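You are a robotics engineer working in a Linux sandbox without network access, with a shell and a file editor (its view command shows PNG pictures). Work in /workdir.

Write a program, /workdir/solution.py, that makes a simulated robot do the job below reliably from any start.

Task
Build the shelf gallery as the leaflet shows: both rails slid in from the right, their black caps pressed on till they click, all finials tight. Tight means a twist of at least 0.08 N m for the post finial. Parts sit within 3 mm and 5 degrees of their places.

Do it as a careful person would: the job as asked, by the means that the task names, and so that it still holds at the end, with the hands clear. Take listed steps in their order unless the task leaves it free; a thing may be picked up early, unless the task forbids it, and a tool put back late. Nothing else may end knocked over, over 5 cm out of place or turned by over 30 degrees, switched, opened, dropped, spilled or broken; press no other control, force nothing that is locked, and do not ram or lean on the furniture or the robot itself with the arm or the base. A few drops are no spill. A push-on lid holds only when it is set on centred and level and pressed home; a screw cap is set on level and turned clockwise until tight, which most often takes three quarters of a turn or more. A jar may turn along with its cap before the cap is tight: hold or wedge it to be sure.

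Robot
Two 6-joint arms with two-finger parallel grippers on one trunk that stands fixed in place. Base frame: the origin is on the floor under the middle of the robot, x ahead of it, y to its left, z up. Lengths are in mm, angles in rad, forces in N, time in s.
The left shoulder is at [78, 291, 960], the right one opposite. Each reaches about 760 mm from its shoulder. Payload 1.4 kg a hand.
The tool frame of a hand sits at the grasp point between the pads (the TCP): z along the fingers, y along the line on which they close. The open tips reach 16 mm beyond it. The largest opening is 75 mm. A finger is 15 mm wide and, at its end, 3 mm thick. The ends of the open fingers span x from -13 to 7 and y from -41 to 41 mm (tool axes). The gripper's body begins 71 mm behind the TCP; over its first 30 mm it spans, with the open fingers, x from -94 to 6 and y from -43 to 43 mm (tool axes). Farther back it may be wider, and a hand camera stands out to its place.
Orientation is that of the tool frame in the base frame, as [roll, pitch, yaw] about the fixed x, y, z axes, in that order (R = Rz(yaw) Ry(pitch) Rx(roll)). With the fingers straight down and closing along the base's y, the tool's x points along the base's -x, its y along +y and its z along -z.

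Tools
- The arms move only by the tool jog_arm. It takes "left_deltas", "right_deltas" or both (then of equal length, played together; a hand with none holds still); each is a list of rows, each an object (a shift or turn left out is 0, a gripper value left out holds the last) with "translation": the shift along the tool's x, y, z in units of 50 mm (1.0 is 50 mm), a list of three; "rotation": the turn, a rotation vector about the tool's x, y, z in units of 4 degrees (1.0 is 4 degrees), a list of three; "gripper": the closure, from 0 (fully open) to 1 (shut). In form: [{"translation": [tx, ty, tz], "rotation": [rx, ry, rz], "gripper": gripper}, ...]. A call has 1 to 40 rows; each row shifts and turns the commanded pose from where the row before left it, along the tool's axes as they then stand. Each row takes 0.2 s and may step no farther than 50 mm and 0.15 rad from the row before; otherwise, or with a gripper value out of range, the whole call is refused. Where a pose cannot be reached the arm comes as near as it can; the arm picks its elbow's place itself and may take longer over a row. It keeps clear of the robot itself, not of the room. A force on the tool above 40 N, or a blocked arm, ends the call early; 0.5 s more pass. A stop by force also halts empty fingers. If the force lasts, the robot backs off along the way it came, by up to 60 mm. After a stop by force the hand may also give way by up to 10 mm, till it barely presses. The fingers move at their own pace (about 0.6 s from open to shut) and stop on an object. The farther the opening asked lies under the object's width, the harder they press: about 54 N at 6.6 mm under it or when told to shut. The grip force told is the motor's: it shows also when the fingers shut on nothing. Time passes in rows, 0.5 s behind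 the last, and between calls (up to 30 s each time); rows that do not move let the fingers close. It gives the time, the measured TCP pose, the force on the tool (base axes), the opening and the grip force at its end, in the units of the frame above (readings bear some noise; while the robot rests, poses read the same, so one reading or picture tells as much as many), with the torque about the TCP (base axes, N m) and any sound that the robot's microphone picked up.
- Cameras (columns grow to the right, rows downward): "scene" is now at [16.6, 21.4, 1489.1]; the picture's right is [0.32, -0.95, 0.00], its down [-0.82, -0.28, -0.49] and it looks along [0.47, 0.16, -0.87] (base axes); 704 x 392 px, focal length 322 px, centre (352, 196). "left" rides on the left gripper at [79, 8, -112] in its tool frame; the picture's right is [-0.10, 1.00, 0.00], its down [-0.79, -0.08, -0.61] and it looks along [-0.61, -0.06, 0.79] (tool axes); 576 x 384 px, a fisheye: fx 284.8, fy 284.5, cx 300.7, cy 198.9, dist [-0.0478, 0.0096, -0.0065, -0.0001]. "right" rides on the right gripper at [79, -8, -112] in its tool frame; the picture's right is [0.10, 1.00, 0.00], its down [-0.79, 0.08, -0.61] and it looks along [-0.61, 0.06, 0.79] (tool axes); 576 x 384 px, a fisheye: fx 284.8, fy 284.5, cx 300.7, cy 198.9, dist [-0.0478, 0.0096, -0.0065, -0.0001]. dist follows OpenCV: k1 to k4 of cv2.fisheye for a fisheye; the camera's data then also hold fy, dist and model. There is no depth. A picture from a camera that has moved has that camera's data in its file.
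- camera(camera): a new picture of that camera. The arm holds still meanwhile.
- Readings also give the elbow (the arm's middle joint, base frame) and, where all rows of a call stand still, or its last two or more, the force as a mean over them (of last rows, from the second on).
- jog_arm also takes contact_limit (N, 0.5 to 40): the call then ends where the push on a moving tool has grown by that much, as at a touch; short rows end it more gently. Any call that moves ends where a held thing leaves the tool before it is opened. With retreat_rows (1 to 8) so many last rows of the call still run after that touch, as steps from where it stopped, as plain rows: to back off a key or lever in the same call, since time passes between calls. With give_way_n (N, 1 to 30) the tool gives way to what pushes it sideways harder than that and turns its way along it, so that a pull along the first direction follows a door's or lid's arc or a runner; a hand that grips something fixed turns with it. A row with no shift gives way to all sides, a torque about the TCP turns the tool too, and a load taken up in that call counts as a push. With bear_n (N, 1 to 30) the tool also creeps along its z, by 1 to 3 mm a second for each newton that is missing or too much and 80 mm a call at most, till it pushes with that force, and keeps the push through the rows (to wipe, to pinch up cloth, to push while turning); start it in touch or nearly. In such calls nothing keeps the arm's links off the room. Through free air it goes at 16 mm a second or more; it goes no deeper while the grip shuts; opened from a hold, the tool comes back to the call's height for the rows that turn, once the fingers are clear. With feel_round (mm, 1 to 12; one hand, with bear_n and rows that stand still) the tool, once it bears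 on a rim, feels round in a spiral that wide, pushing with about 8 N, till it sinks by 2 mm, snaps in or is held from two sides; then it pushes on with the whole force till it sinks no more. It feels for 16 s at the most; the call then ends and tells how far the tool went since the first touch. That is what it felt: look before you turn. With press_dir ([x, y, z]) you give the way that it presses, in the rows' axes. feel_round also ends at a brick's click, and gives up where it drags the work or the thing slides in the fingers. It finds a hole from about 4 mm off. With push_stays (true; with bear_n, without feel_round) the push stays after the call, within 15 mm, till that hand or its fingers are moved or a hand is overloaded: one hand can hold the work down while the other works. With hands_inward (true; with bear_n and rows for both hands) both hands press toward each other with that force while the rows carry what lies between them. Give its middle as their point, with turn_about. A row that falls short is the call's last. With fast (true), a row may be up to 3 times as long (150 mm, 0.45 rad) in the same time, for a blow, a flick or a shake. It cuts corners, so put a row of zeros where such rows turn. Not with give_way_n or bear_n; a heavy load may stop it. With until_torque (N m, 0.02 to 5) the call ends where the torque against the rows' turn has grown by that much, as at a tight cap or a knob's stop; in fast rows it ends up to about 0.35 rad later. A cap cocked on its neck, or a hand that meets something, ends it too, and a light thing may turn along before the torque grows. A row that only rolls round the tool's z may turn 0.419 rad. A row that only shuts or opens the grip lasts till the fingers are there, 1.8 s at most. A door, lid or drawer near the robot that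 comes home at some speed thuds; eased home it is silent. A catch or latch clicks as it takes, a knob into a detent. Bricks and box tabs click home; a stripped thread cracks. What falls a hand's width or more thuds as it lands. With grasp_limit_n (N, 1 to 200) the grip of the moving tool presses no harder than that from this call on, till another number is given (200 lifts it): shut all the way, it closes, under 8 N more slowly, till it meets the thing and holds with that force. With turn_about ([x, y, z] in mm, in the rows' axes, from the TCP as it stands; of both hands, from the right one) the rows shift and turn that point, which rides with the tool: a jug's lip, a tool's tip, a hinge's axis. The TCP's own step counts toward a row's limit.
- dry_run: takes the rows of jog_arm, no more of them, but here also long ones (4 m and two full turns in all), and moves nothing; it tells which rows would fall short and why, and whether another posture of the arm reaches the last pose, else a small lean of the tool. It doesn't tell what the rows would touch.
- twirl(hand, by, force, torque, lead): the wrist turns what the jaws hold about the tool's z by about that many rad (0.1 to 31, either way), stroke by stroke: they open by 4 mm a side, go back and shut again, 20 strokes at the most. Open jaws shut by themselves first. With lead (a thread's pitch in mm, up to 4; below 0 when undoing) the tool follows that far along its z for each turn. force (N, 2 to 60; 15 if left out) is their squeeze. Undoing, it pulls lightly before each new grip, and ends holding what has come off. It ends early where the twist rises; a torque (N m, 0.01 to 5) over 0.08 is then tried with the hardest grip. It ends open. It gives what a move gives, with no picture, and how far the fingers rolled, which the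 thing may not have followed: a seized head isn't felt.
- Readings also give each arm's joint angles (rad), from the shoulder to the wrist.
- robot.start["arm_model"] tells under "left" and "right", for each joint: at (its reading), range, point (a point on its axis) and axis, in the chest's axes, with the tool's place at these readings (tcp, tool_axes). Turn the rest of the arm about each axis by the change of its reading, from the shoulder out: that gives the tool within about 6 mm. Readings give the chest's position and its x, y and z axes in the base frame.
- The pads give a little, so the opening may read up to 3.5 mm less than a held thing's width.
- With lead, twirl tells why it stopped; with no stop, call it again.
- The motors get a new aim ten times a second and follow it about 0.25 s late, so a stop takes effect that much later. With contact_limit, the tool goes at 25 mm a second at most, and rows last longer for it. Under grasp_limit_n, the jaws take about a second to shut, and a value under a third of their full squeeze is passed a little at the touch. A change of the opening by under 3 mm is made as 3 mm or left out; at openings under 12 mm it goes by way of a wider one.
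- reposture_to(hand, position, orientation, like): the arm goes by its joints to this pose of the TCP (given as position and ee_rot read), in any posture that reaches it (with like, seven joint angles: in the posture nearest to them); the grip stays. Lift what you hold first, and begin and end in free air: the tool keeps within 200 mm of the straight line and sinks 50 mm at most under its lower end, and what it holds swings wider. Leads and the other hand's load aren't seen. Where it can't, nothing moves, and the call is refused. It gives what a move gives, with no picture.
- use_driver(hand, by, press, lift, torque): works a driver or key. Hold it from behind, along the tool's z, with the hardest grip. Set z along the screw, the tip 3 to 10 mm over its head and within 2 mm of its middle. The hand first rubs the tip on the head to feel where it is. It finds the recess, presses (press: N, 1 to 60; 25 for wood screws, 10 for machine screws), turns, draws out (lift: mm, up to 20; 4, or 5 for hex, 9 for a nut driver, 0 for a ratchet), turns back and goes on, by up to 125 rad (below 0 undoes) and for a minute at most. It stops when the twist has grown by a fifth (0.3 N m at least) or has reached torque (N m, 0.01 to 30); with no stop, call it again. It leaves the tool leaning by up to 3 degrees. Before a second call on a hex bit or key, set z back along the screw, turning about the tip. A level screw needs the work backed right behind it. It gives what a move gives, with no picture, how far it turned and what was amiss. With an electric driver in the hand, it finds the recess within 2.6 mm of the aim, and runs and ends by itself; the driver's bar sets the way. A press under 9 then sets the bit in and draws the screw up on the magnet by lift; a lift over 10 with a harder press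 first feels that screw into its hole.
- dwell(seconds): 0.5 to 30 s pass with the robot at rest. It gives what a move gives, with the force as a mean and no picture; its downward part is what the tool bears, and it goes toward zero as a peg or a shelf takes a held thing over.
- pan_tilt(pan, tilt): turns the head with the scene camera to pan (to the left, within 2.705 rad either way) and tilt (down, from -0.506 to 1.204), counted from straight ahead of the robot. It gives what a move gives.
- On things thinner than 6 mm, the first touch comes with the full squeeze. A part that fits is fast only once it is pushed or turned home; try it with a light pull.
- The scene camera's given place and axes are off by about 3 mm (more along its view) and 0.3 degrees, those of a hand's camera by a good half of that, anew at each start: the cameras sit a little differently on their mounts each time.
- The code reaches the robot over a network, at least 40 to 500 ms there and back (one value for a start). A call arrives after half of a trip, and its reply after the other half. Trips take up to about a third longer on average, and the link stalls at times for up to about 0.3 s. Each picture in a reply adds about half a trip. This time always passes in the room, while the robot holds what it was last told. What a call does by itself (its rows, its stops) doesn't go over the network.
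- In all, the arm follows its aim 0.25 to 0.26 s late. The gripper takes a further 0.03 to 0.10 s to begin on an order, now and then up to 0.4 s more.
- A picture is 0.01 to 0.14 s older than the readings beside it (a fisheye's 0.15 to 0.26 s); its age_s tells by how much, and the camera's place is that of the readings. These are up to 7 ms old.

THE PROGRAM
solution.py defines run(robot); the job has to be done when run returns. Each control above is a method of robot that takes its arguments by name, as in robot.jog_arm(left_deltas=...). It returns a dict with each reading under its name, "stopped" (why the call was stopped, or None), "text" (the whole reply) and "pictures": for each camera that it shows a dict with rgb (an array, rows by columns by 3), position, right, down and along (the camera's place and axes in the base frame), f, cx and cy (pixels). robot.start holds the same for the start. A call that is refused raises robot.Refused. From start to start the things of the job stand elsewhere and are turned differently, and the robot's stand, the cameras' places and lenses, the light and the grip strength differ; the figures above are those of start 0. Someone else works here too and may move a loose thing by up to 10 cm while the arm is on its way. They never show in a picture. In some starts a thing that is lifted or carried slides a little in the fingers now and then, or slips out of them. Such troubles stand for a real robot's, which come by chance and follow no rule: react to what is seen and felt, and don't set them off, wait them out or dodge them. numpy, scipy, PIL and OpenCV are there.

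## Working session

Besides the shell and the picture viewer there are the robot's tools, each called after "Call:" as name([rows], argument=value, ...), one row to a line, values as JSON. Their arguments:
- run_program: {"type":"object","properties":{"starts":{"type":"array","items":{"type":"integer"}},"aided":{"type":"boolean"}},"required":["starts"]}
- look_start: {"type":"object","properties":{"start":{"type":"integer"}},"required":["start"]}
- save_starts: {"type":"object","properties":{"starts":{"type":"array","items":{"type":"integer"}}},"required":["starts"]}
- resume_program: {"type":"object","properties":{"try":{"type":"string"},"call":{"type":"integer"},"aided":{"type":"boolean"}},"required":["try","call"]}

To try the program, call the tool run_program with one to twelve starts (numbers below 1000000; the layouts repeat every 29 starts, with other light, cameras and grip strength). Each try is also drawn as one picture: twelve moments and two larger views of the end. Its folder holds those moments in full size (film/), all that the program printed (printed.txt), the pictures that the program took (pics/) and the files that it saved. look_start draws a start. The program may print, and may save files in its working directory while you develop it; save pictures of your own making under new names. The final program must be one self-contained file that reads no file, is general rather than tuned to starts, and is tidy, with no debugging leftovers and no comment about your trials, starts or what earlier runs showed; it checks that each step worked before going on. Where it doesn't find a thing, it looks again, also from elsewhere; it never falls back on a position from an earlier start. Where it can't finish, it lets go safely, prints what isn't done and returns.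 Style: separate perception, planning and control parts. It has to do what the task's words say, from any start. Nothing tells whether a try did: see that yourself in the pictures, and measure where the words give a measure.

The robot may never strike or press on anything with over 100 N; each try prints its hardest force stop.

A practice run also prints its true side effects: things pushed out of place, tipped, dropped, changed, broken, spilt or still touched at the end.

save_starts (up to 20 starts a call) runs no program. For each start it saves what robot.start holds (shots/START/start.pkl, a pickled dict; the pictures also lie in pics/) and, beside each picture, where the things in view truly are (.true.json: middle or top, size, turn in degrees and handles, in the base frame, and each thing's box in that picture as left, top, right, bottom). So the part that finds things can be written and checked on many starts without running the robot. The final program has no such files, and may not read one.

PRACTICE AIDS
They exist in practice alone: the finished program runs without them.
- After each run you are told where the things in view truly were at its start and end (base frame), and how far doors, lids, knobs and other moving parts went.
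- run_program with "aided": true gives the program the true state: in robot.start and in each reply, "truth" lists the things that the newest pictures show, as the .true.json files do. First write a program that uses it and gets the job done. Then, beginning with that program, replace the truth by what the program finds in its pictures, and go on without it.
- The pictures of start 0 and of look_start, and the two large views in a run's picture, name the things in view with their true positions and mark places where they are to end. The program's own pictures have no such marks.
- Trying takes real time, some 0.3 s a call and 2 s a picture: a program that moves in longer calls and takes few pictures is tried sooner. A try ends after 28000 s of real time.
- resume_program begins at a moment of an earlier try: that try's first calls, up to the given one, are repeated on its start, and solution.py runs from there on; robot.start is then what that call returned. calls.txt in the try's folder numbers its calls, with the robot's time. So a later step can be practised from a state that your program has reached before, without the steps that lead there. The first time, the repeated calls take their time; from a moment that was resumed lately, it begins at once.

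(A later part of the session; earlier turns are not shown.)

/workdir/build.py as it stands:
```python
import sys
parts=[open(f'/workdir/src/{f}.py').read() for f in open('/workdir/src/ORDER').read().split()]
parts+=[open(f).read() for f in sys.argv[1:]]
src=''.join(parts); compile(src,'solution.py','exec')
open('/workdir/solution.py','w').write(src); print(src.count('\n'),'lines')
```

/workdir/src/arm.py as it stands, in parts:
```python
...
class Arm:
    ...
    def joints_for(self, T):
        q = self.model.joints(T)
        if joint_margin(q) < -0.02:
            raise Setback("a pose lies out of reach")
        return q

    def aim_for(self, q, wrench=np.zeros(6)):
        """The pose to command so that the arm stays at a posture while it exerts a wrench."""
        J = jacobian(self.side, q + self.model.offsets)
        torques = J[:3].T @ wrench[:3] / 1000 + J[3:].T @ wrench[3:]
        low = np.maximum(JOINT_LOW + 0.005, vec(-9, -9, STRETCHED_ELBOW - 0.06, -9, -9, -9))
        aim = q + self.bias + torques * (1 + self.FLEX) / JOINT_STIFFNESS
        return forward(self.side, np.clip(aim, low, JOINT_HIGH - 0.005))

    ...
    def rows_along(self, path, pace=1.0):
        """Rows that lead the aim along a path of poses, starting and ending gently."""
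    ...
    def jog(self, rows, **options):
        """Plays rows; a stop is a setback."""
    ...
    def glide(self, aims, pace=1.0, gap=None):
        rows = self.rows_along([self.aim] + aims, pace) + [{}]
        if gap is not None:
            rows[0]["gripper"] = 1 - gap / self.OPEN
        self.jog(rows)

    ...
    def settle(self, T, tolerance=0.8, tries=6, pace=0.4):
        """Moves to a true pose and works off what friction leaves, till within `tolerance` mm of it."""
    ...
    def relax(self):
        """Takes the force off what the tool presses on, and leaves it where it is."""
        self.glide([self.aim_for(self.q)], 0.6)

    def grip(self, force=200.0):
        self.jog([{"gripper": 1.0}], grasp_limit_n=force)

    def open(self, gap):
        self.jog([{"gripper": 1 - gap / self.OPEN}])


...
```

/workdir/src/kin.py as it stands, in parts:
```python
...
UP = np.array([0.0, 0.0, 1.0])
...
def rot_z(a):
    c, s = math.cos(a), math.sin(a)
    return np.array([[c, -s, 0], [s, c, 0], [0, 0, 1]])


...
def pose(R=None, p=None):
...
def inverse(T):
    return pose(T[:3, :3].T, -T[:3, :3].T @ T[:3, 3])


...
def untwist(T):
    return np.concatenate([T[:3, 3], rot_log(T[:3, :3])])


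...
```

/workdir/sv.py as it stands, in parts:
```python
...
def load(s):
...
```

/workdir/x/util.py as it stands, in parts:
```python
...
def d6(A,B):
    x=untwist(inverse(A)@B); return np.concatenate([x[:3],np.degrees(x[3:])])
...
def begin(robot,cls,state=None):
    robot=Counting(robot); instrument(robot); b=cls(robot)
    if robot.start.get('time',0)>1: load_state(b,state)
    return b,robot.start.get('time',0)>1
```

```bash
cd /workdir && cat > x/e10.py <<'EOF'

def run(robot):
    b,resumed=begin(robot,Fitter,'/workdir/runs/024_start27/s6.pkl'); board=b.board; robot=b.robot
    try:
        S,hi,lo,grasp,h=pickle.load(open('/workdir/runs/024_start27/st.pkl','rb')); arm=b.arms['left']; side='left'; print(h)
        tq=lambda a: np.array(a.reply[a.side+'_torque'])*100
        def truth():
            r=robot.camera(camera=arm.side)
            for name in ('finial','gallery post'):
                t=min([t for t in r['truth'] if name in t['name']],key=lambda t:np.linalg.norm(np.array(t['centre'])-S[:3,3]))
                print('     truth',t['centre'],t['yaw'],t['tilt'],end='')
            print()
        tool=lambda h,a: S@pose(rot_z(a),UP*h)@grasp
        h=0.5
        for n,(F,Q) in enumerate([(20,0.1),(20,0.1),(20,0.1),(20,0.15),(30,0.2),(54,0.3),(54,0.45),(54,0.7),(54,1.0)]):
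            arm.settle(tool(h,hi),0.8,5,pace=.25); arm.grip(F); print(n,F,Q,'grip',arm.gap,arm.reply[side+'_finger_force'],d6(tool(h,hi),arm.pose),tq(arm))
            aims=[arm.aim_for(arm.joints_for(tool(h,a))) for a in np.linspace(hi,lo if n<2 else hi-0.7,40)]
            try: arm.jog(arm.rows_along([arm.aim]+aims,1.0 if n<2 else 0.3),until_torque=Q)
            except Setback as e: pass
            x=untwist(inverse(tool(h,hi))@arm.pose); print('   turned',np.degrees(x[5]),arm.force,tq(arm),arm.gap)
            a=hi-(x[5]%(2*math.pi))
            truth(); arm.relax(); arm.open(36); truth()
            arm.glide([arm.aim_for(arm.joints_for(tool(h,a))) for a in np.linspace(a,hi,40)],1.0)
    except Exception: traceback.print_exc(file=sys.stdout)
EOF
python build.py x/util.py x/e10.py
```

```text
2155 lines
```

Call:
resume_program(try="runs/024_start27", call=434, aided=true)

```text
start 27: the program ran to its end; ended at 1287 s after 104 calls; force stops 0; side effects: none; picture: runs/025_start27/film.png
truly, at the start (base frame, mm): oak shelf board middle [470.0, 150.0, 742.0], turned -90.0 degrees; gallery post middle [254.0, 548.0, 778.0], turned -153.0 degrees; gallery post middle [354.0, 579.0, 778.0], turned -107.0 degrees; gallery post middle [541.0, 419.0, 778.0], turned 9.0 degrees; gallery post middle [335.0, 222.0, 778.0], turned 175.0 degrees; gallery post middle [426.0, 397.0, 778.0], turned -100.0 degrees; gallery rail middle [266.0, 11.0, 750.0], turned 175.0 degrees; gallery rail middle [316.0, 7.0, 750.0], turned 175.0 degrees; post finial middle [504.0, -99.0, 740.0], turned -90.0 degrees; post finial middle [529.0, -228.0, 740.0], turned 109.0 degrees; post finial middle [451.0, -314.0, 740.0], turned 143.0 degrees; post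 finial middle [539.0, -156.0, 740.0], turned -172.0 degrees; post finial middle [583.0, -298.0, 740.0], turned -3.0 degrees; rail end cap middle [290.0, 476.0, 746.0], turned 142.0 degrees; rail end cap middle [330.0, 445.0, 746.0], turned 142.0 degrees; end cap rest middle [311.0, 460.0, 735.0], turned -128.0 degrees
truly, at the end (base frame, mm): oak shelf board middle [470.0, 151.0, 742.0], turned -90.0 degrees; gallery post middle [425.0, 71.0, 785.0], turned 90.0 degrees; gallery post middle [426.0, 231.0, 785.0], turned -89.0 degrees; gallery post middle [426.0, 310.0, 785.0], turned 90.0 degrees; gallery post middle [425.0, -9.0, 785.0], turned 86.0 degrees; gallery post middle [425.0, 150.0, 785.0], turned -90.0 degrees; gallery rail middle [425.0, 155.0, 775.0], turned -180.0 degrees; gallery rail middle [426.0, 155.0, 807.0], turned 180.0 degrees; post finial middle [504.0, -99.0, 740.0], turned -90.0 degrees; post finial middle [425.0, -9.0, 840.0], turned -74.0 degrees; post finial middle [539.0, -156.0, 740.0], turned -172.0 degrees; rail end cap middle [425.0, 334.0, 775.0], turned 0.0 degrees; rail end cap middle [426.0, 334.0, 807.0], turned 0.0 degrees; rail rest middle [290.0, 6.0, 740.0], turned -95.0 degrees; leaflet middle [788.0, 134.0, 863.0], turned -90.0 degrees
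h [425.0, -9.0, 785.0] 87.0 0
     truth [425.0, -9.0, 840.0] -62.0 0     truth [425.0, -9.0, 785.0] 87.0 0
2 20 0.1 grip 20.4 18.0 [-0.6  2.  -1.5 -0.4 -0.1  0.3] [-6.  0. -1.]
   [463] stopped in row 9 (left hand): the torque grew by the amount asked; the commanded pose is now the measured one
   turned 13.158447422612053 [-0.2 -0.3  0. ] [-3. -3.  5.] 20.0
     truth [425.0, -9.0, 840.0] -63.0 0     truth [425.0, -9.0, 785.0] 86.0 0
     truth [425.0, -9.0, 840.0] -63.0 0     truth [425.0, -9.0, 785.0] 86.0 0
3 20 0.15 grip 20.4 16.7 [ 0.3  2.9 -2.7 -0.3 -0.  -0.2] [0. 1. 0.]
   turned 38.33339632962302 [ 0.1 -0.6 -0.7] [ 0. -1. 16.] 20.2
     truth [425.0, -9.0, 840.0] -69.0 0     truth [425.0, -9.0, 785.0] 85.0 0
     truth [425.0, -9.0, 840.0] -69.0 0     truth [425.0, -9.0, 785.0] 86.0 0
4 30 0.2 grip 20.4 28.5 [ 0.3  2.1  0.6 -0.4  0.   0.1] [5. 2. 2.]
   [486] stopped in row 20 (left hand): the torque grew by the amount asked; the commanded pose is now the measured one
   turned 29.92508505071378 [0.2 0.  0.5] [-5. -6. -2.] 19.8
     truth [425.0, -10.0, 840.0] -73.0 0     truth [425.0, -10.0, 785.0] 86.0 0
     truth [425.0, -9.0, 840.0] -73.0 0     truth [425.0, -9.0, 785.0] 86.0 0
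5 54 0.3 grip 19.8 59.1 [ 0.7  0.  -2.9  0.1  0.   0.1] [-3. -7.  2.]
   [498] stopped in row 4 (left hand): the torque grew by the amount asked; the commanded pose is now the measured one
   turned 1.8465526597197917 [-0.4  0.8 -1. ] [ -6. -22.  20.] 19.8
     truth [428.0, -10.0, 840.0] -73.0 2     truth [426.0, -10.0, 785.0] 87.0 2
     truth [425.0, -10.0, 840.0] -72.0 0     truth [425.0, -10.0, 785.0] 87.0 0
6 54 0.45 grip 19.8 59.3 [-0.9  0.7 -0.2 -0.1 -0.  -0.2] [-2. -1.  1.]
   turned 36.641616402710525 [-2.5  0.  -0.1] [ 2. 10. 38.] 19.6
     truth [425.0, -9.0, 840.0] -75.0 0     truth [425.0, -9.0, 785.0] 84.0 0
     truth [425.0, -9.0, 840.0] -74.0 0     truth [425.0, -9.0, 785.0] 86.0 0
7 54 0.7 grip 19.8 59.1 [-0.5  2.1  0.1 -0.6  0.   0.1] [ 0. -9.  2.]
   turned 37.3314874519366 [ 0.4 -0.8  0.2] [ 7.  7. 40.] 19.6
     truth [425.0, -9.0, 840.0] -75.0 0     truth [425.0, -9.0, 785.0] 84.0 0
     truth [425.0, -9.0, 840.0] -74.0 0     truth [425.0, -9.0, 785.0] 86.0 0
8 54 1.0 grip 19.8 59.0 [ 1.   1.3 -0.9 -0.2 -0.3  0.2] [-2. -5.  3.]
   turned 37.08948296472204 [-0.9  0.5  1. ] [ 4. 13. 39.] 19.6
     truth [425.0, -9.0, 840.0] -75.0 0     truth [425.0, -9.0, 785.0] 84.0 0
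     truth [425.0, -9.0, 840.0] -74.0 0     truth [425.0, -9.0, 785.0] 86.0 0
```

```bash
cd /workdir && head -12 runs/025_start27/printed.txt
```

```text
14.9973721115113
0 20 0.1 grip 20.4 18.3 [-1.5  1.2  1.2 -0.4 -0.2 -0.1] [6. 1. 6.]
   turned -136.45611899572674 [ 2.9 -2.8  0.9] [ 1. -1.  5.] 20.4
     truth [426.0, -9.0, 841.0] 82.0 0     truth [425.0, -9.0, 785.0] 86.0 0
     truth [425.0, -9.0, 841.0] 82.0 0     truth [425.0, -9.0, 785.0] 86.0 0
1 20 0.1 grip 20.0 17.5 [ 0.1  1.4 -4.5 -0.4 -0.2  0.2] [4. 1. 0.]
   [451] stopped in row 26 (left hand): the torque grew by the amount asked; the commanded pose is now the measured one
   turned 147.52084555931478 [-1.3  1.9 -0.2] [-3. -5.  1.] 20.0
     truth [425.0, -9.0, 840.0] -62.0 0     truth [425.0, -9.0, 785.0] 87.0 0
     truth [425.0, -9.0, 840.0] -62.0 0     truth [425.0, -9.0, 785.0] 87.0 0
2 20 0.1 grip 20.4 18.0 [-0.6  2.  -1.5 -0.4 -0.1  0.3] [-6.  0. -1.]
   [463] stopped in row 9 (left hand): the torque grew by the amount asked; the commanded pose is now the measured one
```

View /workdir/runs/025_start27/film.png

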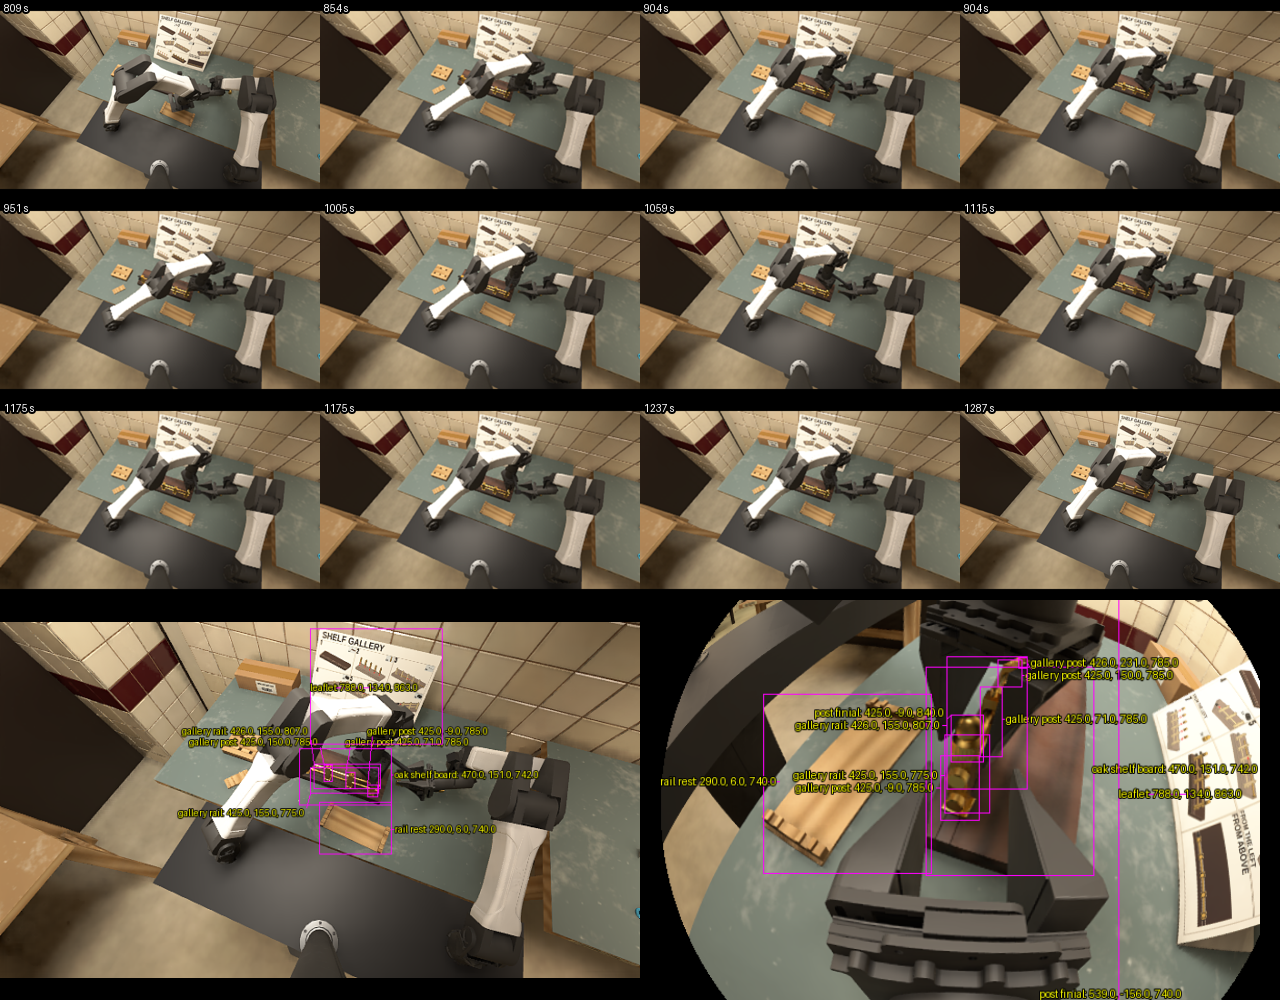

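```bash
cd /workdir && cat src/solid.py | head -150; grep -n "class \|^def " src/edges.py src/cam.py; python -c "
import json;d=json.load(open('shots/27/pics/000_scene.true.json'));print(d.keys()); print({k:v for k,v in d.items() if k!='things'})"
```

```text
# ----------------------------------------------------------------------------
# Perception: shapes made of convex solids, and the edges they show to a camera
# ----------------------------------------------------------------------------
class Solid:
    """Convex hull of some points, with its face planes and edges."""

    def __init__(self, points):
        points = np.asarray(points, float)
        hull = ConvexHull(points)
        self.corners = points[hull.vertices]
        self.planes = hull.equations[np.unique(hull.equations.round(4), axis=0, return_index=True)[1]]
        self.middle = (points.min(0) + points.max(0)) / 2
        self.radius = np.linalg.norm(points - self.middle, axis=1).max()
        normals, edges = hull.equations[:, :3], []
        for i, (simplex, neighbours) in enumerate(zip(hull.simplices, hull.neighbors)):
            for k, j in enumerate(neighbours):
                if j > i and normals[i] @ normals[j] < 0.99999:
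                    a, b = np.delete(simplex, k)
                    edges.append((points[a], points[b], normals[i], normals[j]))
        self.edges = np.array(edges)
        self.slices = self._slices(points)

    def _slices(self, points):
        """Corners of short pieces of the solid, each of which a fisheye shows as nearly convex."""
        axis = np.ptp(points, axis=0).argmax()
        a, b = self.edges[:, 0], self.edges[:, 1]
        cuts = np.linspace(points[:, axis].min(), points[:, axis].max(), int(np.ptp(points[:, axis]) / 45) + 2)
        slices = []
        for low, high in zip(cuts, cuts[1:]):
            inside = (np.maximum(a, b)[:, axis] >= low) & (np.minimum(a, b)[:, axis] <= high)
            run = (b - a)[inside]
            t0, t1 = (np.clip((c - a[inside, axis]) / (run[:, axis] + 1e-9), 0, 1) for c in (low, high))
            steps = np.linspace(0, 1, 4 if len(a) < 40 else 2)[:, None]
            t = np.where(np.abs(run[:, axis]) < 1e-6, steps, t0 + steps * (t1 - t0))
            slices.append(np.unique((a[inside] + t[..., None] * run).reshape(-1, 3).round(3), axis=0))
        return slices

    def entry(self, eye, rays, grow=0.0):
        """Ray parameter at which each ray from `eye` enters the solid (inf where it misses)."""
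        out = np.full(len(rays), np.inf)
        to_middle = self.middle - eye
        along = rays @ to_middle / np.linalg.norm(rays, axis=1)
        near = np.flatnonzero(to_middle @ to_middle - along ** 2 < (self.radius + 2 * abs(grow)) ** 2)
        if len(near):
            height = self.planes[:, :3] @ eye + self.planes[:, 3] - grow
            rate = rays[near] @ self.planes[:, :3].T
            t = -height / np.where(np.abs(rate) < 1e-9, 1e-9, rate)
            first = np.where(rate <= -1e-9, t, -np.inf).max(1)
            last = np.where(rate > -1e-9, t, np.inf).min(1)
            out[near] = np.where((first < last) & (last > 0), first, np.inf)
        return out

    def distance(self, points):
        """Lower bound of the points' distance from the solid; negative inside."""
        return (points @ self.planes[:, :3].T + self.planes[:, 3]).max(-1)


def box(x, y, z):
    return Solid([(a, b, c) for a in x for b in y for c in z])


def square_bar(side, z0, z1):
    return box((-side / 2, side / 2), (-side / 2, side / 2), (z0, z1))


def ring(radius, z, count=24):
    a = (np.arange(count) + 0.5) * 2 * math.pi / count
    return np.column_stack([radius * np.cos(a), radius * np.sin(a), np.full(count, z)])


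def turned(*profile, count=24):
    """Solid of revolution about z from (radius, z) pairs."""
    return Solid(np.vstack([ring(r * (1 + 3.3 / count ** 2), z, count) for r, z in profile]))


def ball(radius, z):
    return turned(*[(radius * math.sin(a), z - radius * math.cos(a)) for a in np.linspace(0.15, math.pi - 0.15, 12)])


OUTLINE, CREASE, DARK_MARK, ANY_MARK = range(4)


class Shape:
    """Solids of one material, and marks: closed lines (points, face normal, kind) on their faces."""

    def __init__(self, material, solids, marks=()):
        self.material, self.solids = material, solids
        self.edges = np.vstack([s.edges for s in solids])
        self.inner = np.vstack([np.tile(s.corners.mean(0), (len(s.edges), 1)) for s in solids])
        self.sharp = np.einsum("ij,ij->i", self.edges[:, 2], self.edges[:, 3]) < 0.5
        self.kinds = np.full(len(self.edges), CREASE)
        for points, normal, kind in marks:
            n = len(points)
            normals = np.tile(normal, (n, 1))
            self.edges = np.vstack([self.edges, np.stack([points, np.roll(points, 1, 0), normals, normals], 1)])
            self.inner = np.vstack([self.inner, np.tile(points.mean(0), (n, 1))])
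            self.sharp = np.concatenate([self.sharp, np.ones(n, bool)])
            self.kinds = np.concatenate([self.kinds, np.full(n, kind)])
        self.corners = np.vstack([s.corners for s in solids])
        self.middle = (self.corners.min(0) + self.corners.max(0)) / 2
        self.radius = np.linalg.norm(self.corners - self.middle, axis=1).max()

    def entry(self, eye, rays, grow=0.0):
        return np.min([s.entry(eye, rays, grow) for s in self.solids], axis=0)

    def distance(self, points):
        return np.min([s.distance(points) for s in self.solids], axis=0)

    def edge_samples(self, eye, spacing):
        """Points, tangents, inward directions, kinds and weights of the edges facing `eye`.

        `spacing` is the angle between samples as the eye sees them."""
        a, b, n1, n2 = (self.edges[:, k] for k in range(4))
        sight = eye - (a + b) / 2
        reach = np.linalg.norm(sight, axis=1)
        f1, f2 = np.einsum("ij,ij->i", sight, n1) / reach, np.einsum("ij,ij->i", sight, n2) / reach
        outline = (f1 > 0) != (f2 > 0)
        keep = np.flatnonzero(outline | (self.sharp & (np.minimum(f1, f2) > 0.12)))
        span = np.linalg.norm(np.cross((b - a)[keep], sight[keep]), axis=1) / reach[keep] ** 2 / spacing
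        count = np.clip(np.round(span).astype(int), 1, 120)
        index = np.repeat(keep, count)
        t = (np.arange(len(index)) - np.repeat(np.cumsum(count) - count, count) + 0.5) / np.repeat(count, count)
        tangents = (b - a)[index]
        points = a[index] + t[:, None] * tangents
        kinds = np.where(outline[index], OUTLINE, self.kinds[index])
        weights = np.minimum(np.repeat(span / count, count), 1.0)
        tangents = tangents / np.linalg.norm(tangents, axis=1, keepdims=True)
        return points, tangents, self.inner[index] - points, kinds, weights


def first_hit(bodies, rays, grow=0.0):
    """Nearest entry of camera rays into any of the (shape, pose in camera axes) bodies, and its index."""
    best, which = np.full(len(rays), np.inf), np.full(len(rays), -1)
    length = np.linalg.norm(rays, axis=1)
    for k, (shape, T) in enumerate(bodies):
        middle = apply(T, shape.middle)
        near = np.flatnonzero(middle @ middle - (rays @ middle / length) ** 2 < (shape.radius + 2 * abs(grow)) ** 2)
        if len(near):
            t = shape.entry(-T[:3, :3].T @ T[:3, 3], rays[near] @ T[:3, :3], grow)
            closer = t < best[near]
            best[near[closer]], which[near[closer]] = t[closer], k
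    return best, which
src/edges.py:6:def ramp(x, zero_at, one_at):
src/edges.py:10:def closed(image, size):
src/edges.py:15:class Picture:
src/edges.py:77:def read_along(image, uv):
src/edges.py:82:class EdgeMatches:
src/edges.py:153:class Sighting:
src/edges.py:161:class Fit:
src/cam.py:6:class Lens:
dict_keys(['time_s', 'things'])
{'time_s': 0.0}
```

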